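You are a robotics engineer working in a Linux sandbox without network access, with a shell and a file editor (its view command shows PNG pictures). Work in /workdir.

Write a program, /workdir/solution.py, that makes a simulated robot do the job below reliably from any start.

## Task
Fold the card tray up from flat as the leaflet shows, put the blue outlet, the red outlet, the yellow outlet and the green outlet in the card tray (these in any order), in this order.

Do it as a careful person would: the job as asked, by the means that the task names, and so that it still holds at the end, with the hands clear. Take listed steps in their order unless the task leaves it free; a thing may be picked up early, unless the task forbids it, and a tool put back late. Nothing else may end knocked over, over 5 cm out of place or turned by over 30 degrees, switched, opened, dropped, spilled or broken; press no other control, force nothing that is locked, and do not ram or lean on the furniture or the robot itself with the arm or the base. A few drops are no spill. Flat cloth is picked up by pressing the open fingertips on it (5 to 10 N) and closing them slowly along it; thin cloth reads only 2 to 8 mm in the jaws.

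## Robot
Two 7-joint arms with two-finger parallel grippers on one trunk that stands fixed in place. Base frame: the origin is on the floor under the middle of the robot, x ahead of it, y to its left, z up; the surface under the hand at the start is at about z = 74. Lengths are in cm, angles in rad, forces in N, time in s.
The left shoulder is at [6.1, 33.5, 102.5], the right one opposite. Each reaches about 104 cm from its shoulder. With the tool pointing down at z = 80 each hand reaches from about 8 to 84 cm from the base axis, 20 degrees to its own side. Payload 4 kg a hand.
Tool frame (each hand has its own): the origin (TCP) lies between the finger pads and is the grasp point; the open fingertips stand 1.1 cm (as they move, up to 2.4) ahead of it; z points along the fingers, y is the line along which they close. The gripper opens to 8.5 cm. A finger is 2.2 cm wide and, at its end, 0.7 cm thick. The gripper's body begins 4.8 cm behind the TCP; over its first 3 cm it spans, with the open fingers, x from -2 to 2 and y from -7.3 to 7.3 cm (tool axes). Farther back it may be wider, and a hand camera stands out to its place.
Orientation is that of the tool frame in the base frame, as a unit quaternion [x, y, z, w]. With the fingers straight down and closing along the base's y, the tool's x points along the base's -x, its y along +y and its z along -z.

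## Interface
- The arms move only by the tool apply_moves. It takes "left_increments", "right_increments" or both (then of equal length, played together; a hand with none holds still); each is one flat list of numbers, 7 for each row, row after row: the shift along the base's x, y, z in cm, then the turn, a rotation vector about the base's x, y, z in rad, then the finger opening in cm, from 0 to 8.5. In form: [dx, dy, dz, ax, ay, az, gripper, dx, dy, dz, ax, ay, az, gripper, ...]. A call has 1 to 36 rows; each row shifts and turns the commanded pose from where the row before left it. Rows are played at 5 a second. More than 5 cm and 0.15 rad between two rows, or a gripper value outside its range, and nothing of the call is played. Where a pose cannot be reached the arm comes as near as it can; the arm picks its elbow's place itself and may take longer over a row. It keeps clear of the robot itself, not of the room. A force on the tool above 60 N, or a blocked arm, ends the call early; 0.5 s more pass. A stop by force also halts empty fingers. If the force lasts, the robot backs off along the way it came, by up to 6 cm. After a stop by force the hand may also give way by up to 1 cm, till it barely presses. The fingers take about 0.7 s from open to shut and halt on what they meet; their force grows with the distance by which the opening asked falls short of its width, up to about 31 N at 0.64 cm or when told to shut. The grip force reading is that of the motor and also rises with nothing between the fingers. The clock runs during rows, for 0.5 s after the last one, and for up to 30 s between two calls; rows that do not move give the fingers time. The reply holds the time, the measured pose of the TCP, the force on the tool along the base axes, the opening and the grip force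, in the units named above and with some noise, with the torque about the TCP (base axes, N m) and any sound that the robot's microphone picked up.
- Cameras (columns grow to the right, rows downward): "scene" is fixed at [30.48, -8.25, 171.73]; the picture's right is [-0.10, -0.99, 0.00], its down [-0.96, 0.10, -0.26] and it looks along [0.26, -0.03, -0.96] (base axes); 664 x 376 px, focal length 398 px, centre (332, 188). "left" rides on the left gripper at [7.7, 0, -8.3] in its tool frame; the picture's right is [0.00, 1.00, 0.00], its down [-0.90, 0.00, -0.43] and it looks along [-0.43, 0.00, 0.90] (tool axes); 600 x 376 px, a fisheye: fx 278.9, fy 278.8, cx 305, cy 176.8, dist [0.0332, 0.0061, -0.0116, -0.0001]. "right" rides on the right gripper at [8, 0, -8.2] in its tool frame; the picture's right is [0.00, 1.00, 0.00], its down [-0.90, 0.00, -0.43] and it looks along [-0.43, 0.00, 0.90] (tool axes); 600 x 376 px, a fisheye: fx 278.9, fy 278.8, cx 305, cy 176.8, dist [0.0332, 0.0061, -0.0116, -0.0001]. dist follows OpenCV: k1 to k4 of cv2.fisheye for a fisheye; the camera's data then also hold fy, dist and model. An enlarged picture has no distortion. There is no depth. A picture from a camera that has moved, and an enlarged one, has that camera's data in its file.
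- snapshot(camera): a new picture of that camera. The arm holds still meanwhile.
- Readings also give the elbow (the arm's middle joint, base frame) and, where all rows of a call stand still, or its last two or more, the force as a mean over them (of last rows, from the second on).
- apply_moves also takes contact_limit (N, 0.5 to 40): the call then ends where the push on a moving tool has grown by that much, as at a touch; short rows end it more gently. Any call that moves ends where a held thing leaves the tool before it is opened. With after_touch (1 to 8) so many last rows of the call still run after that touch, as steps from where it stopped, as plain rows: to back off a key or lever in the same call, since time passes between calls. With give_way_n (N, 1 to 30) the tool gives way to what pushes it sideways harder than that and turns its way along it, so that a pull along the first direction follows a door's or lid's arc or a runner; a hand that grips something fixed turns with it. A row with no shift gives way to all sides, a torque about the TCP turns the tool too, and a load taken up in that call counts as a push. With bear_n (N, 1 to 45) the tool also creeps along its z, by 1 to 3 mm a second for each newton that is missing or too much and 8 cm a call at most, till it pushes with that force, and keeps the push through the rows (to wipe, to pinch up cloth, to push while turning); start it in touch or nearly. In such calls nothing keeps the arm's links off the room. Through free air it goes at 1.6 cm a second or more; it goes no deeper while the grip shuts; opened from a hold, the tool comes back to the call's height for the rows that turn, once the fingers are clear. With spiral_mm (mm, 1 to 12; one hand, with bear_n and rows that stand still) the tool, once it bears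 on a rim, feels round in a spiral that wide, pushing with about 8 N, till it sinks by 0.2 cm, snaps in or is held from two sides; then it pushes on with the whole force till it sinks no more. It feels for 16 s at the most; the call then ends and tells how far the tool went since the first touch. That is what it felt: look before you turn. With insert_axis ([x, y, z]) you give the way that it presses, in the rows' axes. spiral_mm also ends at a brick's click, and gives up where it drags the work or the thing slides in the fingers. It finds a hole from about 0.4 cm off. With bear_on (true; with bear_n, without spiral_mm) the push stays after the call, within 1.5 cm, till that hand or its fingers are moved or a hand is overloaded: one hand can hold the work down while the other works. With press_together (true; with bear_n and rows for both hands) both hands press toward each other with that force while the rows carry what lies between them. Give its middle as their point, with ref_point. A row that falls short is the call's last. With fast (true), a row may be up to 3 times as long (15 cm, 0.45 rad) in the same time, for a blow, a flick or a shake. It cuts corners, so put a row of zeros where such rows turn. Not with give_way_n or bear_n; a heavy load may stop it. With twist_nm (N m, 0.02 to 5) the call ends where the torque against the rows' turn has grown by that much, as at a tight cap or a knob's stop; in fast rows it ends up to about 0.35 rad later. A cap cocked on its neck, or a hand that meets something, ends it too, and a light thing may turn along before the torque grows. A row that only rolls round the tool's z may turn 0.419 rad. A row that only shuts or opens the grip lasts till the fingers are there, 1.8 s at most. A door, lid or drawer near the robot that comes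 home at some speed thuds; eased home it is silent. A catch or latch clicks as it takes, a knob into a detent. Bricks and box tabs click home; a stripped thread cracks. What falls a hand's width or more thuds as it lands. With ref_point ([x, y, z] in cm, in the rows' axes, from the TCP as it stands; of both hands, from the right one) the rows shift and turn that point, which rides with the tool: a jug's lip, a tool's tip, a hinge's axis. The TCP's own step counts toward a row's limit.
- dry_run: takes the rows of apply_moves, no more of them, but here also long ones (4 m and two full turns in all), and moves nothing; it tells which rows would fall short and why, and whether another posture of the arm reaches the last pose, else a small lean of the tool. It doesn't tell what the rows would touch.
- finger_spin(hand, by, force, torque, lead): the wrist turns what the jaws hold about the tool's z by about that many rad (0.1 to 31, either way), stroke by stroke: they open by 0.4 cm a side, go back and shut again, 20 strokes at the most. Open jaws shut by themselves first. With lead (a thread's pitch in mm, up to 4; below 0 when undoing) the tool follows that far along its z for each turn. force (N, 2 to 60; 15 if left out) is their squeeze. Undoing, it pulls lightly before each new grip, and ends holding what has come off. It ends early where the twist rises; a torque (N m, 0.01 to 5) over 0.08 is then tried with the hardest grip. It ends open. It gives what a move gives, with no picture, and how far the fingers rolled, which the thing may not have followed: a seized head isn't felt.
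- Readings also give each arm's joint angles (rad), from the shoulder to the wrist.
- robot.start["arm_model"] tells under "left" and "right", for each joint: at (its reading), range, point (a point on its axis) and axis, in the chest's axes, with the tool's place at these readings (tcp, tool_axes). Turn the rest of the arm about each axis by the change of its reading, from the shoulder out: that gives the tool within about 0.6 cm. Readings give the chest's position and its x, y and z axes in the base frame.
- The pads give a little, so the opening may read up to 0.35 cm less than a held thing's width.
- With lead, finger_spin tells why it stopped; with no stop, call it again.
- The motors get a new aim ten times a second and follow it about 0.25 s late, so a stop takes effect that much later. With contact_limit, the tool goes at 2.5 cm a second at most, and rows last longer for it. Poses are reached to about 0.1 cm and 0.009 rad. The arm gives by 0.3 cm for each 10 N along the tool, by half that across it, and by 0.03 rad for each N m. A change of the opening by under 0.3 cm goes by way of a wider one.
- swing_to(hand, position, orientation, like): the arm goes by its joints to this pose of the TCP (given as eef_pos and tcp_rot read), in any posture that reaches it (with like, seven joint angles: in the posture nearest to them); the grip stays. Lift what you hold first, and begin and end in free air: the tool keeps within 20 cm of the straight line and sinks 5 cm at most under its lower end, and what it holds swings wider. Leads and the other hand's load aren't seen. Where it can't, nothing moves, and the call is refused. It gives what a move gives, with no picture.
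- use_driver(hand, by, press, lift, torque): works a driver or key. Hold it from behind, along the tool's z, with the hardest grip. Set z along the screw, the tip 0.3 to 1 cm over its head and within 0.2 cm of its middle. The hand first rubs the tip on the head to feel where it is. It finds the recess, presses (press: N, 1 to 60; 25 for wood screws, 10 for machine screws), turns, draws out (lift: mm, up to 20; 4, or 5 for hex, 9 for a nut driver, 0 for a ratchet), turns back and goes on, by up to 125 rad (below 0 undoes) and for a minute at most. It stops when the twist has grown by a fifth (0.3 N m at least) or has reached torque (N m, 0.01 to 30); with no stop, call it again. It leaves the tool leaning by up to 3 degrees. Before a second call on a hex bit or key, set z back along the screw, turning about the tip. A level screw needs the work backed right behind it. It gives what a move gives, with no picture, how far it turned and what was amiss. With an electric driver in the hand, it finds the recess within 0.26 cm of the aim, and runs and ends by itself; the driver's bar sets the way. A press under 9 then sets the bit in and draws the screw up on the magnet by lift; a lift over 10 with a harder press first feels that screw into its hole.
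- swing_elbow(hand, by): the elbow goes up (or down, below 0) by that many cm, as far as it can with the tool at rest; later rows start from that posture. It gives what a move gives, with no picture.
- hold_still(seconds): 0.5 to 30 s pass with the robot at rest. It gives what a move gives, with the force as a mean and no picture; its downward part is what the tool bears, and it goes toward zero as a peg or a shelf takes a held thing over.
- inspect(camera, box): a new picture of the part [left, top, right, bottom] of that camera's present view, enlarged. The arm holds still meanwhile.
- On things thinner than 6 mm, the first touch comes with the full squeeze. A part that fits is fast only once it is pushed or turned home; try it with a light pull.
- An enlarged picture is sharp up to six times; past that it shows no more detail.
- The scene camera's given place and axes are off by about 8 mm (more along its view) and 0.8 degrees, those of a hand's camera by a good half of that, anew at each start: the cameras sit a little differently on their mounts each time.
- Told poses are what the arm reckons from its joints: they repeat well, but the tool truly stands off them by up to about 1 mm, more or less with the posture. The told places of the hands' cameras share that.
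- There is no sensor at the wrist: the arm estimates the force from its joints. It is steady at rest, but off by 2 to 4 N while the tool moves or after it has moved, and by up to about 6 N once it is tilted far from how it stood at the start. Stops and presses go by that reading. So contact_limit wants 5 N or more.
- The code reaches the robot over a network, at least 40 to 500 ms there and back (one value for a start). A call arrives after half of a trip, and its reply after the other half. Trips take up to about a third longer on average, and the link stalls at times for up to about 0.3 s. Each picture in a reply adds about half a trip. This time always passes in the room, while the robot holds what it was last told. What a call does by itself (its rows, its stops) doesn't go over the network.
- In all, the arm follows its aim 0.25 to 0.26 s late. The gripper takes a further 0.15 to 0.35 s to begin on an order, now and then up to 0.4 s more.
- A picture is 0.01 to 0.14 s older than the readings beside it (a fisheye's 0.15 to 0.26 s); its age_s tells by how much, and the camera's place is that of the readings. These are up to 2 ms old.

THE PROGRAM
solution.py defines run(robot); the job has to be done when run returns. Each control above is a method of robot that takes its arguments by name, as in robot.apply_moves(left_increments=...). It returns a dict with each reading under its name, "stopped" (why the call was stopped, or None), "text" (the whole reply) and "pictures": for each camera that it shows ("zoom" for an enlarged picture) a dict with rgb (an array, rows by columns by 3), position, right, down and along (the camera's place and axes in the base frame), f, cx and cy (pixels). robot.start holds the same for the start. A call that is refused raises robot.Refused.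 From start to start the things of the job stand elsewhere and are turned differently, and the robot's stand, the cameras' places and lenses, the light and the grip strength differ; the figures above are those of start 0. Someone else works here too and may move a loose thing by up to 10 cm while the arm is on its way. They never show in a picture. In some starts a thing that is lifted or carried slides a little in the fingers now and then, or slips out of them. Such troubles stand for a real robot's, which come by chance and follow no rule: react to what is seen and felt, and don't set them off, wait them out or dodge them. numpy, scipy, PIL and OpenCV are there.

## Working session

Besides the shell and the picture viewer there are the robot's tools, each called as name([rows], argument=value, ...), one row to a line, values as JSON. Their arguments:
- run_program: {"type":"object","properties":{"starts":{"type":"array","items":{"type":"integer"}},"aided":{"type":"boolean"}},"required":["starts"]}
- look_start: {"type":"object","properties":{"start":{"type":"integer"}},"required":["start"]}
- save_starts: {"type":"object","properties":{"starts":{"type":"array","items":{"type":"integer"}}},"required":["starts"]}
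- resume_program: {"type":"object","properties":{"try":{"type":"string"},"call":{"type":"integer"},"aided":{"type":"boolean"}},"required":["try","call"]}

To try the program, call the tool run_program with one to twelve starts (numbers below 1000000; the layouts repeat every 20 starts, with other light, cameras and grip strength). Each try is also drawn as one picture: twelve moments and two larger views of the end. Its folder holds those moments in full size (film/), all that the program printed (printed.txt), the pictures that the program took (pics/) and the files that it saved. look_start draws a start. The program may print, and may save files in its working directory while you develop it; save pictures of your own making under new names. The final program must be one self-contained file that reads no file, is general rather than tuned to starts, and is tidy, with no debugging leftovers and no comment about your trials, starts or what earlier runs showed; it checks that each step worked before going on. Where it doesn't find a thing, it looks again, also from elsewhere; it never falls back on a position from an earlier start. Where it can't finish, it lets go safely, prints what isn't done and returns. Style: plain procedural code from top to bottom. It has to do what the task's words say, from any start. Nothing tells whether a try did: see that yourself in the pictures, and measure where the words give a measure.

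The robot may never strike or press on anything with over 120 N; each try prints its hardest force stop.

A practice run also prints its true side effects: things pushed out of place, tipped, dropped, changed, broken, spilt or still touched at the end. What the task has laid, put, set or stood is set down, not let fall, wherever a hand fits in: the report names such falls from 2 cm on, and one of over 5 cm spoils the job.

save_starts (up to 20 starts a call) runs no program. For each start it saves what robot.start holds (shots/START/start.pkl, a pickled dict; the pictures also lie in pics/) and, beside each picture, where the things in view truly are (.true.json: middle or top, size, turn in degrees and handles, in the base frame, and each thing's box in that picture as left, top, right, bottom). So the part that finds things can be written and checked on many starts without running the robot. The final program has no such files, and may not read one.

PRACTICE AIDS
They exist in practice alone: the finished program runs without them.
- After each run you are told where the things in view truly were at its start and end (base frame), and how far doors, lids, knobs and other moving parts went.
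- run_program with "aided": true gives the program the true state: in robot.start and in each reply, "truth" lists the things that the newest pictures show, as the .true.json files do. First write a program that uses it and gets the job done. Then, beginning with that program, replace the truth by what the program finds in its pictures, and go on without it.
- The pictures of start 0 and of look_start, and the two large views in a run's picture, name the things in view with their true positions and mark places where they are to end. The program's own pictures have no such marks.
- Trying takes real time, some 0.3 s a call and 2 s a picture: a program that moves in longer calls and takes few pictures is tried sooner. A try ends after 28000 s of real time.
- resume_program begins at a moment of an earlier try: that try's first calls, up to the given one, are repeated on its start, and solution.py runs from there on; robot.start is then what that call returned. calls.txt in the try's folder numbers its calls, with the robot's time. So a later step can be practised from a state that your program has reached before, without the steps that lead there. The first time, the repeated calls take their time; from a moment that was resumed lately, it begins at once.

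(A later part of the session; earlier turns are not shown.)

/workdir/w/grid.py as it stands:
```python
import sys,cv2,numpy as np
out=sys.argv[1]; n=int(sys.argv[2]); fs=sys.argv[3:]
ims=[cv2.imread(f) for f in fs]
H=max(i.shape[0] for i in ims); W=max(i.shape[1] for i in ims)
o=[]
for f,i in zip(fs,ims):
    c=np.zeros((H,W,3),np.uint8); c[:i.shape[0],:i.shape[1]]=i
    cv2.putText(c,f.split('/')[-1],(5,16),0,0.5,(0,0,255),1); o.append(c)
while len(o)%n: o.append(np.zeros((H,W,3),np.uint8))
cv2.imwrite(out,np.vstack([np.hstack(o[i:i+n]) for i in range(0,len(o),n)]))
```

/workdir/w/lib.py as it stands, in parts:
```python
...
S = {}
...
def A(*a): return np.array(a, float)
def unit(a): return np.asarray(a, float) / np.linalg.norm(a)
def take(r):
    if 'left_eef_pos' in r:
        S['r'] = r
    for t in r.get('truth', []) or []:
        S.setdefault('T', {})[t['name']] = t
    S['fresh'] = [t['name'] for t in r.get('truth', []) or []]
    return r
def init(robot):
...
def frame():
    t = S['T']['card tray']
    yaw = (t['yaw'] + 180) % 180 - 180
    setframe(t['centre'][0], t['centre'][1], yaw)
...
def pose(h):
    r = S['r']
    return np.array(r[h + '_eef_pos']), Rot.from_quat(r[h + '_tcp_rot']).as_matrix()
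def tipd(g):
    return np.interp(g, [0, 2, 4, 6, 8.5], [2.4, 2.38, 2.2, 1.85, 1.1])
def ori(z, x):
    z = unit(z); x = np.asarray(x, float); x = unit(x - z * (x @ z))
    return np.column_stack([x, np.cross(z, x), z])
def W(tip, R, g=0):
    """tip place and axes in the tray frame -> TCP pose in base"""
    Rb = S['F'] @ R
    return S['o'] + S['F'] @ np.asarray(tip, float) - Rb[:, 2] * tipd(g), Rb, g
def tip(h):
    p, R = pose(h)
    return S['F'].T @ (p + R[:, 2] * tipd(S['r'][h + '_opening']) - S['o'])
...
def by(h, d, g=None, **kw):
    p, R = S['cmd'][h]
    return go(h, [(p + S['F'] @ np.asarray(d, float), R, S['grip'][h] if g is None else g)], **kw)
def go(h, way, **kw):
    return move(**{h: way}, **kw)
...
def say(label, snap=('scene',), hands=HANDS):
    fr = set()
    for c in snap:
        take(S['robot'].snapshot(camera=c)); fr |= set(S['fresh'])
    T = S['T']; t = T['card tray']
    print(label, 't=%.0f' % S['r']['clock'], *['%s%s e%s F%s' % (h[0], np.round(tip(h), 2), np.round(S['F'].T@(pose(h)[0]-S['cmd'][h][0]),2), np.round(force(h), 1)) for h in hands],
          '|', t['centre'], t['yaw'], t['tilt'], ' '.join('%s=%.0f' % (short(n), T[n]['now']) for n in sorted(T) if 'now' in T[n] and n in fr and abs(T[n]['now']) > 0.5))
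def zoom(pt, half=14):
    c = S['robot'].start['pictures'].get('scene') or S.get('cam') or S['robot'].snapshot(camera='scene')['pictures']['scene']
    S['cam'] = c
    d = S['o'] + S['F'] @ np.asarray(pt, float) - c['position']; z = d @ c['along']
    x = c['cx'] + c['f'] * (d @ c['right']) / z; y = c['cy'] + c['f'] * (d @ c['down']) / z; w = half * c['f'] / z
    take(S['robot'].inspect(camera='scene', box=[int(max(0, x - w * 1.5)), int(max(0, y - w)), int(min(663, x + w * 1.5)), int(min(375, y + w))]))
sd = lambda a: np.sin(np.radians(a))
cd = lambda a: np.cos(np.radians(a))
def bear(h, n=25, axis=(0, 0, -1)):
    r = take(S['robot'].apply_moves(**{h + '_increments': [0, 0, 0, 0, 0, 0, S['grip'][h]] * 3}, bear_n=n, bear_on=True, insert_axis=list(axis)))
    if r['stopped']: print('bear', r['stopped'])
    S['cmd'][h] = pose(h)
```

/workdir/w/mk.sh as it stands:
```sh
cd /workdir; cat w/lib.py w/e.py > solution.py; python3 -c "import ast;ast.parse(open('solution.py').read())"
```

```bash
cd /workdir; python3 - <<'E'
s=open('w/lib.py').read()
s=s.replace("return np.interp(g, [0, 2, 4, 6, 8.5], [2.4, 2.38, 2.2, 1.85, 1.1])","return np.sqrt(5.68 ** 2 - (g / 2 - 0.544) ** 2) - 3.254")
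s+='''
Z = A(0, 0, 1)
def rot(ax, deg): return Rot.from_rotvec(unit(ax) * np.radians(deg)).as_matrix()
def ang(n, cams=('right','left','scene')):
    n = 'card tray ' + n
    for c in cams:
        take(S['robot'].snapshot(camera=c))
        if n in S['fresh']: return S['T'][n]['now']
    return -99
def hold(h, p, R, n=40):
    go(h, [W(A(*p, 9), R), W(A(*p, 1.8), R)])
    go(h, [W(A(*p, -1), R)], step=0.3, contact_limit=6)
    bear(h, n)
def lift(h, H, e, L, cam, side, g=4.0, pre=0.5):
    """H on the hinge in line with finger B; side: where finger A stands along t"""
    t = np.cross(Z, e) * side; d = g + 0.7
    R0 = ori(-Z, cam * e)
    def P(out, z, yaw, roll, fin, lean=0):
        Q = rot(np.cross(e, t), yaw) @ rot(np.cross(t, Z), roll) @ rot(np.cross(Z, e), lean)
        c = Q @ (-1.1 * e + t * (d / 2 if fin == 'A' else -d / 2))
        return W(H + e * out + Z * z + t * (d if fin == 'A' else 0) - c, Q @ R0, g)
    go(h, [P(L + 0.9, 9, 5, 0, 'A'), P(L + 0.9, 0.8, 5, 0, 'A')])
    go(h, [P(L + 0.9, -0.3, 5, 0, 'A')], step=0.2, contact_limit=6)
    z0 = tip(h)[2] + 0.03
    go(h, [P(L - pre, z0, 5, 0, 'A')], step=0.3); say('pressed', (), (h,))
    up = 1.15; roll = np.degrees(np.arcsin((up - 0.2) / d))
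    go(h, [P(np.sqrt(L * L - (up * k) ** 2) - pre, z0 + up * k, 5, roll * max(0, k - 0.15) / 0.85, 'A') for k in (0.15, 0.5, 1)], step=0.15); say('A up', (h,), (h,))
    o = np.sqrt(L * L - up * up) - pre
    go(h, [P(o, z0 + up, 0, roll, 'A'), P(o, z0 + 0.2, -5, roll, 'B')], step=0.15, turn=0.03); say('B', (h,), (h,))
    return P, z0, roll
'''
open('w/lib.py','w').write(s)
E
cat > w/e.py <<'E'
def run(robot):
    init(robot)
    RL = ori([sd(30),0,-cd(30)],[-1,0,0])
    hold('left',(-1,3),RL)
    h='right'; L=6.75
    P,z0,roll=lift(h,A(3,-6.65,0),A(0,-1,0),L,1,1)
    for seg in ((15,20,25),(30,40),(50,60)):
        go(h,[P(L*cd(a)+0.15*sd(a)-np.interp(a,[30,60],[0.5,0.25]),z0+L*sd(a)-0.95,np.interp(a,[30,60],[-5,0]),np.interp(a,[20,60],[roll,0]),'B') for a in seg],step=0.3); say('arc',(h,),(h,))
    def at(a,r=5.3): return P(r*cd(a)+0.15*sd(a),0.15+r*sd(a)-0.15*cd(a),0,0,'B')
    for a in (90,105,120,135):
        go('right',[at(b) for b in range(80,a+1,5)],step=0.5); say('at %d'%a,('right','left'),('right',))
        go('right',[at(b) for b in range(a,a-46,-5)],step=1); say('  released',('right','left'),('right',))
    take(robot.hold_still(seconds=20)); say('  later',('right','left'))
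E
sh w/mk.sh
```

```text
(no output)
```

run_program(starts=[17], aided=true)

```text
start 17: the program ran to its end; ended at 77 s after 43 calls; force stops 0; side effects: shelf tray is still touched; shelf tray front is still touched; picture: runs/011_start17/film.png
truly, at the start (base frame, cm): card tray middle [42.8, 3.5, 74.1], turned -69.0 degrees; blue outlet middle [60.0, 18.5, 76.9], turned -35.0 degrees; card tray inside top [43.2, 3.6, 74.3], turned -69.0 degrees; red outlet middle [61.9, 6.3, 76.9], turned -148.0 degrees; yellow outlet middle [64.3, -8.3, 76.9], turned -113.0 degrees; green outlet middle [64.4, -19.6, 76.9], turned 107.0 degrees; card tray left back ear middle [47.4, 19.6, 74.1], turned to 0.0 degrees (shut 90.0, open 0.0); card tray left outer wall middle [37.8, 16.8, 74.1], turned to 0.0 degrees (shut 90.0, open 0.0); card tray left wall top middle [36.5, 20.3, 74.1], turned to 0.0 degrees (shut 90.0, open 0.0); card tray right inner wall middle [50.5, -16.8, 74.1], turned to 0.0 degrees (shut 90.0, open 0.0); card tray back wall middle [52.3, 7.0, 74.1], turned to 0.0 degrees (shut 90.0, open 0.0); card tray left inner wall middle [35.2, 23.8, 74.1], turned to 0.0 degrees (shut 90.0, open 0.0); card tray right wall top middle [49.2, -13.3, 74.1], turned to 0.0 degrees (shut 90.0, open 0.0); card tray right outer wall middle [47.8, -9.8, 74.1], turned to 0.0 degrees (shut 90.0, open 0.0); card tray right front ear middle [38.3, -12.6, 74.1], turned to 0.0 degrees (shut 90.0, open 0.0); card tray left front ear middle [28.8, 12.6, 74.1], turned to 0.0 degrees (shut 90.0, open 0.0)
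truly, at the end (base frame, cm): card tray middle [43.0, 3.4, 74.1], turned -69.0 degrees; blue outlet middle [60.0, 18.5, 76.9], turned -35.0 degrees; card tray inside top [43.4, 3.5, 74.3], turned -69.0 degrees; red outlet middle [61.9, 6.3, 76.9], turned -148.0 degrees; yellow outlet middle [64.3, -8.3, 76.9], turned -113.0 degrees; green outlet middle [64.4, -19.6, 76.9], turned 107.0 degrees; card tray front wall middle [36.8, 1.0, 77.6], turned to 88.9 degrees (shut 90.0, open 0.0); card tray back wall middle [52.5, 7.0, 74.1], turned to 0.0 degrees (shut 90.0, open 0.0); card tray right front ear middle [41.6, -11.6, 77.4], turned to -0.0 degrees (shut 90.0, open 0.0); card tray left outer wall middle [38.0, 16.7, 74.2], turned to 0.0 degrees (shut 90.0, open 0.0); card tray left back ear middle [47.5, 19.5, 74.2], turned to 0.0 degrees (shut 90.0, open 0.0); card tray right outer wall middle [48.1, -9.9, 74.1], turned to 0.0 degrees (shut 90.0, open 0.0); card tray left front ear middle [32.0, 13.6, 77.4], turned to -0.0 degrees (shut 90.0, open 0.0); card tray left wall top middle [36.6, 20.2, 74.2], turned to -0.0 degrees (shut 90.0, open 0.0); card tray right wall top middle [49.5, -13.4, 74.2], turned to -0.0 degrees (shut 90.0, open 0.0); card tray right back ear middle [57.1, -5.7, 74.2], turned to 0.0 degrees (shut 90.0, open 0.0)
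truly, parts that move: card tray left back ear turns from 90 (shut) to 0 (open) degrees: 0 at the start, 0 to 0 on the way, 0 at the end; card tray left outer wall turns from 90 (shut) to 0 (open) degrees: 0 at the start, 0 to 0 on the way, 0 at the end; card tray left wall top turns from 90 (shut) to 0 (open) degrees: 0 at the start, 0 to 0 on the way, -0 at the end; card tray right inner wall turns from 90 (shut) to 0 (open) degrees: 0 at the start, 0 to 0 on the way, -0 at the end; card tray back wall turns from 90 (shut) to 0 (open) degrees: 0 at the start, 0 to 0 on the way, 0 at the end; card tray left inner wall turns from 90 (shut) to 0 (open) degrees: 0 at the start, 0 to 0 on the way, -0 at the end; card tray right wall top turns from 90 (shut) to 0 (open) degrees: 0 at the start, 0 to 0 on the way, -0 at the end; card tray right outer wall turns from 90 (shut) to 0 (open) degrees: 0 at the start, 0 to 0 on the way, 0 at the end
pressed t=15 r[  5.56 -14.71   0.06] e[ 0.1  -0.49  0.02] F[ -0.5 -10.3   2.4] | [42.9, 3.5, 74.1] -69.0 0 
A up t=17 r[  5.66 -14.6    0.62] e[ 0.16 -0.47 -0.09] F[ 1.9 -8.7 -0.6] | [42.9, 3.5, 74.1] -69.0 0 FW=9
B t=19 r[  5.43 -14.57   0.58] e[ 0.23 -0.45 -0.13] F[ 2.3 -9.7 -0.2] | [43.0, 3.5, 74.1] -69.0 0 FW=8
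arc t=22 r[  5.43 -14.13   2.16] e[ 0.2  -0.48 -0.21] F[ 3.  -9.1  0.6] | [43.0, 3.5, 74.1] -69.0 0 FW=23
arc t=24 r[  5.4  -13.09   3.61] e[ 0.13 -0.34 -0.06] F[-0.3 -8.7  0.9] | [43.0, 3.5, 74.1] -69.0 0 FW=39
arc t=27 r[  5.43 -11.25   4.99] e[ 0.08 -0.23  0.05] F[ 1.4 -5.2  1.3] | [43.0, 3.4, 74.1] -69.0 0 FW=59
at 90 t=29 r[ 5.37 -8.01  5.48] e[ 0.02 -0.1   0.02] F[-0.2 -3.5  1.3] | [43.0, 3.4, 74.1] -69.0 0 FW=88
  released t=32 r[  5.39 -11.57   3.84] e[0.03 0.04 0.04] F[-0.2 -1.1  1.2] | [43.0, 3.4, 74.1] -69.0 0 FW=56
at 105 t=36 r[ 5.36 -6.61  5.34] e[ 0.01 -0.08  0.03] F[-0.  -4.3  1.5] | [43.0, 3.4, 74.1] -69.0 0 FW=103
  released t=40 r[  5.36 -10.46   4.64] e[ 0.01  0.07 -0.03] F[-1.5 -1.6 -0.6] | [43.0, 3.4, 74.1] -69.0 0 FW=67
at 120 t=43 r[ 5.38 -5.25  4.86] e[ 0.03 -0.01  0.04] F[ 0.8 -3.7  1.8] | [43.0, 3.4, 74.1] -69.0 0 FW=118
  released t=47 r[ 5.37 -9.23  5.24] e[0.02 0.04 0.  ] F[-0.  -0.4  0.4] | [43.0, 3.4, 74.1] -69.0 0 FW=77
at 135 t=51 r[ 5.4  -4.03  4.1 ] e[0.05 0.09 0.09] F[-0.  -1.8  3. ] | [43.0, 3.4, 74.1] -69.0 0 FW=134
  released t=54 r[ 5.4  -7.88  5.47] e[0.05 0.02 0.01] F[-0.  -0.9  0.3] | [43.0, 3.4, 74.1] -69.0 0 FW=89
  later t=76 l[-0.78  3.1   0.76] e[0.17 0.14 0.  ] F[-6.   0.4 39.4] r[ 5.4  -7.9   5.49] e[0.05 0.   0.03] F[ 0.8 -1.   0.2] | [43.0, 3.4, 74.1] -69.0 0 FW=89
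```

```bash
cd /workdir
python3 -c "
import pickle
for s in range(20):
    d=pickle.load(open(f'shots/{s}/start.pkl','rb'))
    print(s,d['left_joint angles'],d['left_elbow'],d['right_joint angles'],d['right_elbow'],d['pictures']['scene']['position'].round(0),d['pictures']['scene']['f'])
"
```

```text
0 [0.094, 0.565, -0.562, 1.251, 0.293, 1.403, 2.508] [28.2, 31.5, 138.2] [0.525, 0.562, 0.951, 1.47, -0.463, 1.346, -2.688] [26.19, -22.21, 137.8] [ 30.  -8. 172.] 398.1
1 [-0.618, 0.487, -1.152, 1.555, 0.449, 1.393, 2.569] [21.11, 44.81, 139.9] [0.093, 0.6, -0.597, 1.279, 0.328, 1.36, 2.466] [29.39, -31.5, 137.39] [ 23.   0. 170.] 418.4
2 [0.113, 0.335, -0.517, 1.452, 0.166, 1.398, 2.503] [19.5, 32.11, 142.31] [-0.681, 0.648, -1.426, 1.553, 0.642, 1.496, 2.377] [24.68, -49.51, 136.4] [ 22.  -4. 171.] 453.5
3 [-0.583, 0.464, -1.108, 1.518, 0.417, 1.417, 2.595] [20.79, 43.88, 140.4] [0.227, 0.443, -0.522, 1.417, 0.22, 1.34, 2.386] [23.52, -29.6, 140.61] [ 30.   9. 173.] 383.1
4 [-0.044, 0.382, -0.438, 1.389, 0.161, 1.405, 2.747] [21.41, 34.29, 141.61] [-0.201, 0.543, -0.869, 1.351, 0.408, 1.435, 2.489] [26.71, -37.99, 138.79] [ 26.  -6. 175.] 382.8
5 [-0.154, 0.613, -0.86, 1.412, 0.464, 1.326, 2.412] [29.39, 37.4, 137.2] [-0.55, 0.642, -0.991, 1.447, 0.541, 1.34, 2.67] [26.71, -46.58, 136.49] [ 22. -12. 170.] 400.5
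6 [-0.454, 0.508, -0.995, 1.571, 0.435, 1.304, 2.541] [23.6, 42.51, 139.5] [-0.129, 0.55, -0.798, 1.344, 0.389, 1.407, 2.485] [27.31, -36.5, 138.6] [  7.  -1. 205.] 516.5
7 [-0.138, 0.417, -0.569, 1.478, 0.227, 1.312, 2.691] [22.5, 35.9, 141.11] [-0.291, 0.553, -0.892, 1.525, 0.442, 1.272, 2.485] [26.6, -39.99, 138.49] [ 50. -21. 167.] 516.5
8 [0.646, 0.56, 1.068, 1.508, -0.496, 1.365, -2.684] [24.7, 20.02, 137.8] [-0.04, 0.56, -0.689, 1.347, 0.353, 1.356, 2.492] [28.02, -34.49, 138.39] [ -1. -35. 146.] 440.8
9 [0.049, 0.288, -0.515, 1.515, 0.141, 1.379, 2.571] [17.7, 33.08, 142.91] [0.01, 0.365, -0.695, 1.401, 0.232, 1.457, 2.442] [20.6, -33.5, 141.89] [ 27.  -0. 176.] 359.4
10 [-0.471, 0.595, -1.22, 1.424, 0.557, 1.499, 2.414] [26.2, 44.31, 137.6] [-0.34, 0.333, -0.997, 1.538, 0.281, 1.424, 2.47] [18.21, -38.19, 142.41] [ 22.  11. 170.] 433.2
11 [-0.49, 0.592, -1.23, 1.435, 0.557, 1.499, 2.419] [25.81, 44.69, 137.7] [-0.37, 0.515, -0.993, 1.429, 0.429, 1.428, 2.519] [24.6, -41.1, 139.41] [ 19.  -9. 206.] 516.5
12 [-0.068, 0.363, -0.749, 1.499, 0.25, 1.375, 2.443] [20.42, 34.69, 141.99] [-0.745, 0.688, -1.491, 1.62, 0.686, 1.484, 2.346] [24.49, -51.6, 135.4] [ 31. -20. 168.] 417.4
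13 [0.0, 0.531, -0.59, 1.37, 0.295, 1.326, 2.543] [27.0, 33.61, 139.0] [-0.099, 0.349, -0.759, 1.524, 0.243, 1.365, 2.463] [19.89, -35.12, 142.19] [ 14.  12. 169.] 398.0
14 [0.124, 0.552, -0.499, 1.257, 0.255, 1.396, 2.538] [27.7, 30.9, 138.5] [0.639, 0.531, 1.051, 1.597, -0.476, 1.292, -2.655] [24.0, -20.7, 138.5] [ 36. -10. 171.] 359.6
15 [-0.194, 0.483, -0.668, 1.562, 0.314, 1.206, 2.609] [24.7, 37.4, 139.91] [-0.412, 0.578, -1.031, 1.569, 0.511, 1.286, 2.449] [26.28, -42.8, 138.01] [ 10.   3. 204.] 516.5
16 [-0.173, 0.518, -0.733, 1.482, 0.353, 1.278, 2.545] [26.0, 37.2, 139.31] [-0.194, 0.585, -0.859, 1.452, 0.449, 1.307, 2.443] [28.3, -38.21, 137.78] [ 30. -11. 170.] 357.3
17 [-0.199, 0.489, -0.712, 1.518, 0.33, 1.257, 2.583] [24.9, 37.49, 139.81] [-0.457, 0.538, -1.075, 1.513, 0.478, 1.375, 2.491] [24.6, -43.08, 138.9] [ 36.  70. 136.] 441.8
18 [0.237, 0.253, 0.527, 1.578, -0.131, 1.344, -2.84] [16.7, 31.1, 143.1] [0.764, 0.367, -0.033, 1.522, 0.012, 1.255, 2.344] [17.3, -22.92, 141.78] [ 27.  18. 177.] 416.2
19 [-0.883, 0.674, -1.609, 1.621, 0.674, 1.553, 2.389] [21.39, 53.69, 135.81] [0.106, 0.347, -0.56, 1.398, 0.185, 1.447, 2.48] [20.01, -32.1, 142.1] [ 35.  -1. 173.] 341.5
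```

```bash
cd /workdir; cat >> w/lib.py <<'E'
LIKE = [-0.3, 0.5, -0.9, 1.5, 0.4, 1.35, -0.6]
def swing(h, p, R, like=LIKE):
    r = take(S['robot'].swing_to(hand=h, position=[float(x) for x in p], orientation=[float(x) for x in Rot.from_matrix(R).as_quat()], like=like))
    S['cmd'][h] = (np.asarray(p, float), R)
    if r['stopped']: print('swing', r['stopped']); S['cmd'][h] = pose(h)
DOWN = ori([0, 0, -1], [1, 0, 0])
def ready():
    for h, s in (('left', 1), ('right', -1)):
        swing(h, A(42, S['o'][1] * 0.5 + s * 32, 102), DOWN)
        print(h, S['r'][h + '_joint angles'], np.round(pose(h)[0] - S['cmd'][h][0], 2))
E
cat > w/e.py <<'E'
import pickle
def run(robot):
    init(robot)
    ready()
    out=[]
    # camera looking straight down
    R=ori([0,sd(25.5),-cd(25.5)],[0,1,0])
    for h,u in (('right',12),('left',-12)):
        go(h,[W([u,-1,17],R,8.5)])
        for k,call in enumerate((lambda:robot.snapshot(camera=h),lambda:robot.inspect(camera=h,box=[130,60,480,280]))):
            r=take(call()); out.append(list(r['pictures'].values())[0])
        go(h,[W([u*2.5,-1,25],R,8.5)])
    pickle.dump((out,S['T']),open('geo.pkl','wb'))
    # one gripper as the other's camera sees it
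    go('left',[W([-8,0,14],ori([0,0,-1],[0,1,0]),0)])
    for R,g in ((ori([0,0,-1],[0,1,0]),0),(ori([0,0,-1],[1,0,0]),0),(ori([0,0,-1],[1,0,0]),4)):
        go('left',[W([-8,0,14],R,g)]); robot.hold_still(seconds=1)
        if g==0 and R[1,0]>0.5: go('right',[W([14,0,14],ori([-1,0,0.0],[0,0,1]),8.5)])
        r=robot.inspect(camera='right',box=[150,0,450,200])
E
sh w/mk.sh
```

```text
(no output)
```

run_program(starts=[15], aided=true)

```text
start 15: the program ran to its end; ended at 48 s after 21 calls; force stops 0; side effects: none; picture: runs/012_start15/film.png
truly, at the start (base frame, cm): card tray middle [43.3, -3.5, 74.1], turned -87.0 degrees; blue outlet middle [61.4, 17.6, 76.9], turned -97.0 degrees; card tray inside top [43.7, -3.4, 74.3], turned -87.0 degrees; red outlet middle [61.9, 7.7, 76.9], turned -34.0 degrees; yellow outlet middle [64.8, -8.6, 76.9], turned -47.0 degrees; green outlet middle [59.5, -21.5, 76.9], turned -66.0 degrees; card tray right wall top middle [44.3, -21.4, 74.1], turned to 0.0 degrees (shut 90.0, open 0.0); card tray right inner wall middle [44.5, -25.1, 74.1], turned to 0.0 degrees (shut 90.0, open 0.0); card tray left inner wall middle [42.1, 18.2, 74.1], turned to 0.0 degrees (shut 90.0, open 0.0); card tray right outer wall middle [44.1, -17.7, 74.1], turned to 0.0 degrees (shut 90.0, open 0.0); card tray right back ear middle [53.9, -16.4, 74.1], turned to 0.0 degrees (shut 90.0, open 0.0); card tray left wall top middle [42.3, 14.5, 74.1], turned to 0.0 degrees (shut 90.0, open 0.0); card tray left back ear middle [52.5, 10.6, 74.1], turned to 0.0 degrees (shut 90.0, open 0.0); card tray left outer wall middle [42.5, 10.8, 74.1], turned to 0.0 degrees (shut 90.0, open 0.0); card tray right front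 ear middle [34.1, -17.5, 74.1], turned to 0.0 degrees (shut 90.0, open 0.0); card tray left front ear middle [32.6, 9.5, 74.1], turned to 0.0 degrees (shut 90.0, open 0.0)
truly, at the end (base frame, cm): card tray middle [43.3, -3.5, 74.1], turned -87.0 degrees; blue outlet middle [61.4, 17.6, 76.9], turned -97.0 degrees; card tray inside top [43.7, -3.4, 74.3], turned -87.0 degrees; red outlet middle [61.9, 7.7, 76.9], turned -34.0 degrees; yellow outlet middle [64.8, -8.6, 76.9], turned -47.0 degrees; green outlet middle [59.5, -21.5, 76.9], turned -66.0 degrees; card tray right outer wall middle [44.1, -17.7, 74.1], turned to 0.0 degrees (shut 90.0, open 0.0); card tray right wall top middle [44.3, -21.4, 74.1], turned to 0.0 degrees (shut 90.0, open 0.0); card tray right inner wall middle [44.5, -25.1, 74.1], turned to 0.0 degrees (shut 90.0, open 0.0); card tray right front ear middle [34.1, -17.5, 74.1], turned to 0.0 degrees (shut 90.0, open 0.0); card tray right back ear middle [53.9, -16.4, 74.1], turned to 0.0 degrees (shut 90.0, open 0.0); card tray left outer wall middle [42.5, 10.8, 74.1], turned to 0.0 degrees (shut 90.0, open 0.0); card tray left wall top middle [42.3, 14.5, 74.1], turned to 0.0 degrees (shut 90.0, open 0.0); card tray left back ear middle [52.5, 10.6, 74.1], turned to 0.0 degrees (shut 90.0, open 0.0); card tray left front ear middle [32.6, 9.5, 74.1], turned to 0.0 degrees (shut 90.0, open 0.0); card tray back wall middle [53.3, -2.9, 74.1], turned to 0.0 degrees (shut 90.0, open 0.0)
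truly, parts that move: card tray right wall top turns from 90 (shut) to 0 (open) degrees: 0 at the start, 0 to 0 on the way, 0 at the end; card tray right inner wall turns from 90 (shut) to 0 (open) degrees: 0 at the start, 0 to 0 on the way, 0 at the end; card tray left inner wall turns from 90 (shut) to 0 (open) degrees: 0 at the start, 0 to 0 on the way, 0 at the end; card tray right outer wall turns from 90 (shut) to 0 (open) degrees: 0 at the start, 0 to 0 on the way, 0 at the end; card tray right back ear turns from 90 (shut) to 0 (open) degrees: 0 at the start, 0 to 0 on the way, 0 at the end; card tray left wall top turns from 90 (shut) to 0 (open) degrees: 0 at the start, 0 to 0 on the way, 0 at the end; card tray left back ear turns from 90 (shut) to 0 (open) degrees: 0 at the start, 0 to 0 on the way, 0 at the end; card tray left outer wall turns from 90 (shut) to 0 (open) degrees: 0 at the start, 0 to 0 on the way, 0 at the end
left [-0.412, 0.202, -0.585, 1.758, 0.119, 1.215, -0.201] [ 0.01 -0.03  0.  ]
right [-0.757, 0.265, -0.92, 1.752, 0.223, 1.234, -0.216] [0.03 0.   0.02]
```

```bash
cd /workdir; ls runs/012_start15 runs/012_start15/pics; python3 w/grid.py w/a.png 2 $(ls runs/012_start15/pics/*.png | grep -v 000_)
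```

```text
runs/012_start15:
calls.txt
film
film.png
geo.pkl
pics
printed.txt
solution.py

runs/012_start15/pics:
000_left.json
000_left.png
000_right.json
000_right.png
000_scene.json
000_scene.png
006_right.json
006_right.png
007_zoom.json
007_zoom.png
011_left.json
011_left.png
012_zoom.json
012_zoom.png
020_zoom.json
020_zoom.png
024_zoom.json
024_zoom.png
027_zoom.json
027_zoom.png
```

View /workdir/w/a.png

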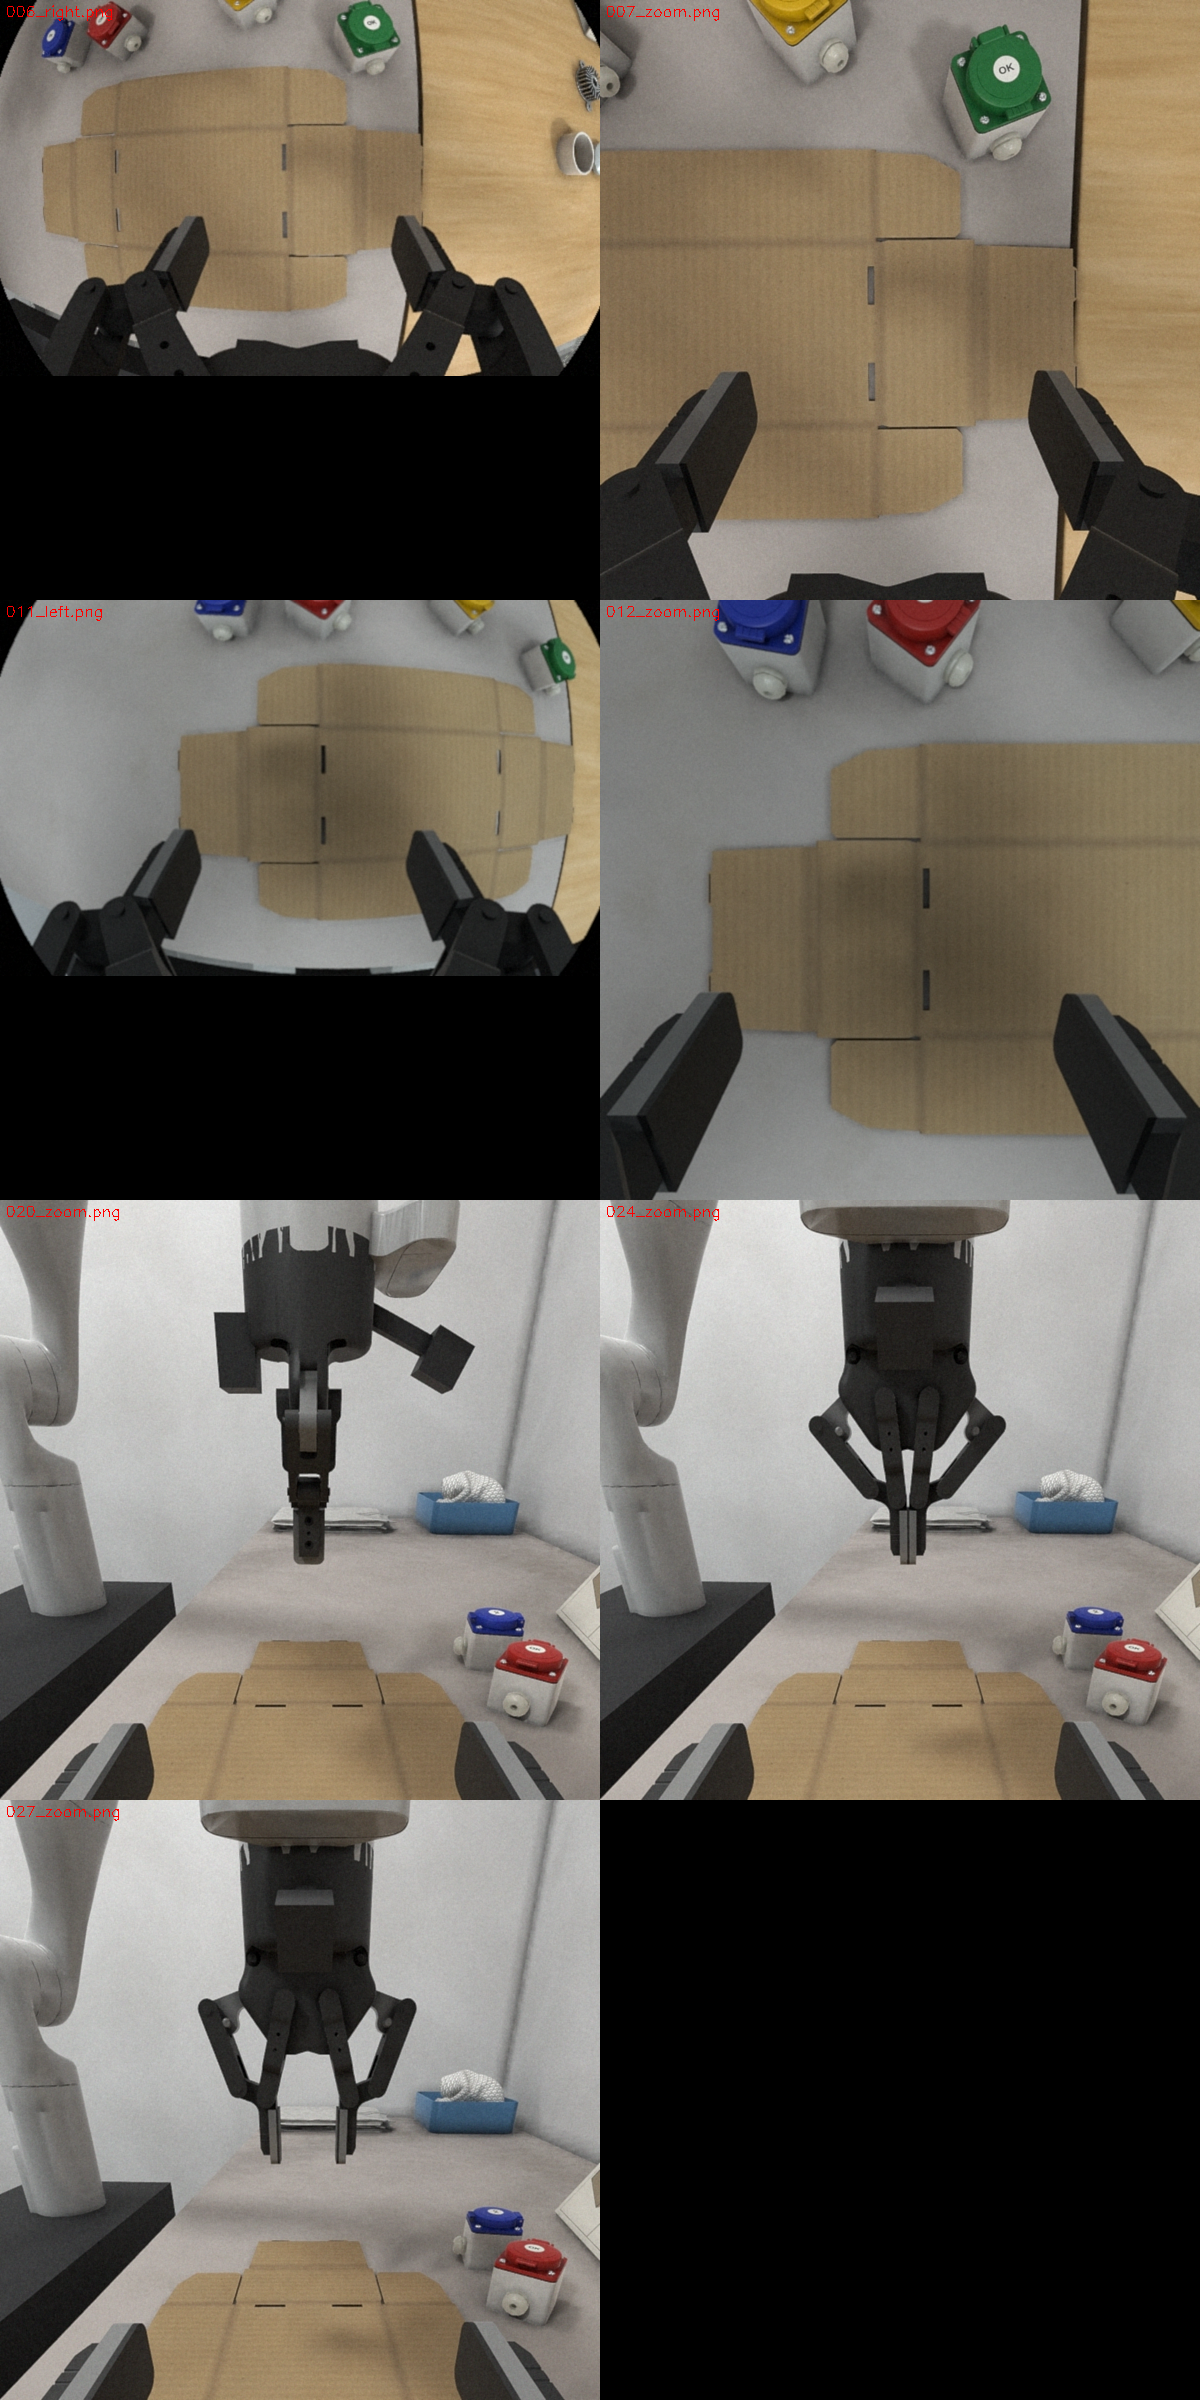

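```bash
cd /workdir; cat > w/ortho.py <<'E'
import pickle,numpy as np,cv2
def project(c,P):
    d=P-np.asarray(c['position']); x=d@np.asarray(c['right']); y=d@np.asarray(c['down']); z=d@np.asarray(c['along'])
    if c.get('model')=='fisheye':
        r=np.hypot(x,y)+1e-9; t=np.arctan2(r,z); k=c['dist']; s=t*(1+k[0]*t**2+k[1]*t**4+k[2]*t**6+k[3]*t**8)/r
    else: s=1/z
    return np.stack([c['cx']+c['f']*x*s,c['cy']+c.get('fy',c['f'])*y*s],-1)
def ortho(c,o,yaw,u0,u1,v0,v1,k,z=74.3):
    u,v=np.meshgrid(np.arange(u0,u1,1/k),np.arange(v1,v0,-1/k)); a=np.radians(yaw)
    P=np.stack([o[0]+u*np.cos(a)-v*np.sin(a),o[1]+u*np.sin(a)+v*np.cos(a),z+0*u],-1)
    p=project(c,P).astype(np.float32)-0.5
    return cv2.remap(np.ascontiguousarray(c['rgb'][:,:,::-1]),p[...,0],p[...,1],cv2.INTER_CUBIC)
if __name__=='__main__':
    out,T=pickle.load(open('runs/012_start15/geo.pkl','rb'))
    print({k:v for k,v in out[1].items() if k!='rgb'})
    ims=[]
    for c,u0 in ((out[1],7),(out[3],-27)):
        im=ortho(c,(43.3,-3.5),-86.9,u0,u0+20,-15,15,36)
        for u in range(u0,u0+20):
            for v in range(-15,15): cv2.circle(im,((u-u0)*36,(15-v)*36),2 if u%5 or v%5 else 4,(0,0,255),-1)
        ims.append(im)
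    cv2.imwrite('w/a.png',np.hstack(ims))
E
python3 w/ortho.py
```

```text
{'position': array([ 45.81, -15.34, 102.73]), 'right': array([ 0.0498, -0.9987, -0.001 ]), 'down': array([-0.9987, -0.0498, -0.0045]), 'along': array([ 0.0044,  0.0013, -1.    ]), 'f': 394.2, 'cx': 299.8, 'cy': 312.7, 'age_s': 0.247}
```

View /workdir/w/a.png

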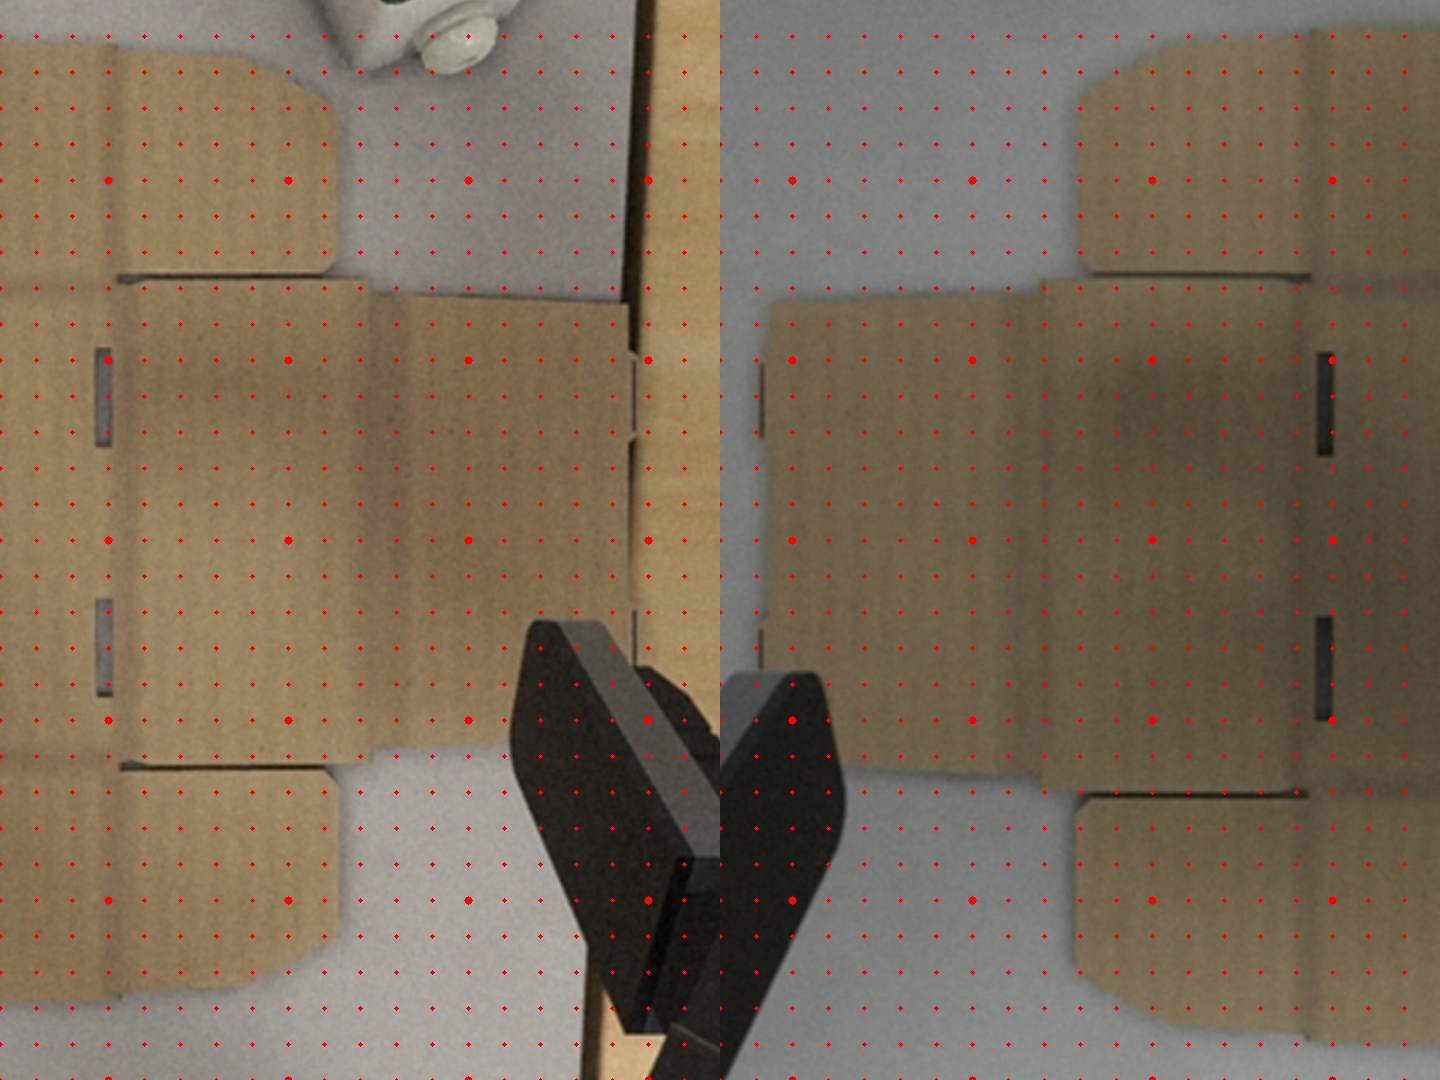

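```bash
cd /workdir
python3 - <<'E'
s=open('w/lib.py').read()
s=s.replace("; say('pressed', (), (h,))","").replace("; say('A up', (h,), (h,))","").replace("; say('B', (h,), (h,))","")
s+='''
HAND = {1: 'right', -1: 'left'}
U = A(1, 0, 0); V = A(0, 1, 0)
def holder(s, u, v):
    """the hand opposite to side s holds"""
    hold(HAND[-s], (s * u, v), ori([s * sd(20), 0, -cd(20)], V))
def rise(h, z=20):
    p, R = S['cmd'][h]
    go(h, [(p - R[:, 2] * (74 + z - p[2]) / -R[2, 2], R, S['grip'][h])])
def park(s):
    h = HAND[s]; rise(h); go(h, [W([s * 24, 0, 22], ori(-Z, V))])
def wall(s, w, over=137):
    h = HAND[s]; L = 6.75
    P, z0, roll = lift(h, A(s * 3.5, w * 6.65, 0), w * V, L, w, -w * s)
    way = [P(L * cd(a) + 0.15 * sd(a) - np.interp(a, [30, 60], [0.5, 0.25]), z0 + L * sd(a) - 0.95, np.interp(a, [30, 60], [-5, 0]), np.interp(a, [20, 60], [roll, 0]), 'B') for a in (15, 20, 25, 30, 40, 50, 60)]
    at = lambda a, r=5.3: P(r * cd(a) + 0.15 * sd(a), 0.15 + r * sd(a) - 0.15 * cd(a), 0, 0, 'B')
    go(h, way + [at(a) for a in np.linspace(80, over, 8)], step=0.4)
    go(h, [at(a) for a in np.linspace(over, 75, 7)], step=1)
    rise(h, 12)
def ear(s, w, over=137):
    h = HAND[s]
    def at(a, z=2.5, r=4.0):
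        d = A(s * cd(a), -w * sd(a), 0); n = A(s * sd(a), w * cd(a), 0)
        az = np.clip(a if w < 0 else 180 - a, 0, 130)
        R = rot(np.cross(Z, n), 10) @ ori(-Z, A(-s * sd(az), cd(az), 0))
        reach = 1.1 * abs(R[:, 0] @ n) + 0.7 * abs(R[:, 1] @ n)
        return W(A(s * 10.5, w * 6.65, z) + d * r + n * (0.15 + reach), R)
    go(h, [at(-35, 10), at(-35)])
    go(h, [at(a) for a in np.linspace(-20, over, 16)], step=0.7); say('ear in', (h,), (h,))
    go(h, [at(a) for a in np.linspace(over, 70, 5)] + [at(70, 10)], step=1.5)
def flap(s):
    h = HAND[s]
    P, z0, roll = lift(h, A(s * 18.0, 4.7, 0), s * U, 6.75, -1, -s)
    way = []
    for a in (4, 7, 10, 15, 20, 30, 40, 50, 62, 75, 90):
        b = min(0.7 * a, 14); r = np.interp(a, [62, 75], [6.4, 4.6])
        o = 6.8 * cd(a) + 0.75 * cd(a + b) + r * cd(a + 2 * b) + 0.15 * sd(a + 2 * b) - np.interp(a, [4, 15], [0.4, 0.1]) - 7.2
        z = 6.8 * sd(a) + 0.75 * sd(a + b) + r * sd(a + 2 * b) - np.interp(a, [10, 50, 62, 75], [1, 1.8, 1.8, 0])
        way.append(P(o, z0 + z, np.interp(a, [20, 50], [-5, 0]), np.interp(a, [10, 50], [roll, 0]), 'B'))
    go(h, way[:3], step=0.3); say('flap', (h, HAND[-s]), (h,))
    go(h, way[3:7], step=0.5); say('flap', (h, HAND[-s]), (h,))
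    go(h, way[7:], step=0.7); say('flap', (h, HAND[-s]), (h,))
    go(h, way[:-6:-1], step=1.5)
    by(h, [s * 3, 0, 0]); rise(h, 20)
def roll(s):
    h = HAND[s]
    def P(u, z, g, tilt):
        R = ori([-s * sd(tilt), 0, -cd(tilt)], V)
        return W(A(s * (u + g / 2 * cd(tilt)), 0, z - g / 2 * sd(tilt)), R, g)
    go(h, [P(24, 18, 6, 12), P(24, 9, 6, 12)])
    go(h, [P(19, 9.3, 6, 12), P(15, 10.7, 6, 12), P(12, 11.2, 6, 12)] + [P(10.1 - 4.2 * cd(f) + 0.8, 7.3 + 4.2 * sd(f), 6, 12) for f in (75, 60, 45, 30)], step=0.7); say('over', (h, HAND[-s]), (h,))
    for q in ((6.3, 8.3, 6, 12), (6.0, 7.25, 6, 12), (6.2, 5.75, 5.1, 12), (7.1, 4.2, 4, 10), (8.5, 3.0, 2.45, 5), (9.5, 2.5, 1.5, 0), (10.2, 2.5, 0.5, 0)):
        go(h, [P(*q)], step=0.3); say('roll %s' % (q,), (h, HAND[-s]), (h,))
    go(h, [P(8.95, 2.5, 3, 0)] * 4); rise(h, 14)
'''
open('w/lib.py','w').write(s)
E
cat > w/e.py <<'E'
def run(robot):
    init(robot)
    ready()
    B=('left','right')
    holder(1,-2.5,3); wall(1,-1); say('front',B,())
    rise('left',6); holder(1,-2.5,-3); frame(); wall(1,1); say('back',B,())
    frame(); ear(1,-1); say('ear',B,()); ear(1,1); say('ear',B,()); zoom([3,0,3])
    frame(); flap(1); say('flap',B,()); zoom([3,0,3])
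    frame(); roll(1); say('roll',B,()); zoom([3,0,3])
E
sh w/mk.sh
```

```text
(no output)
```

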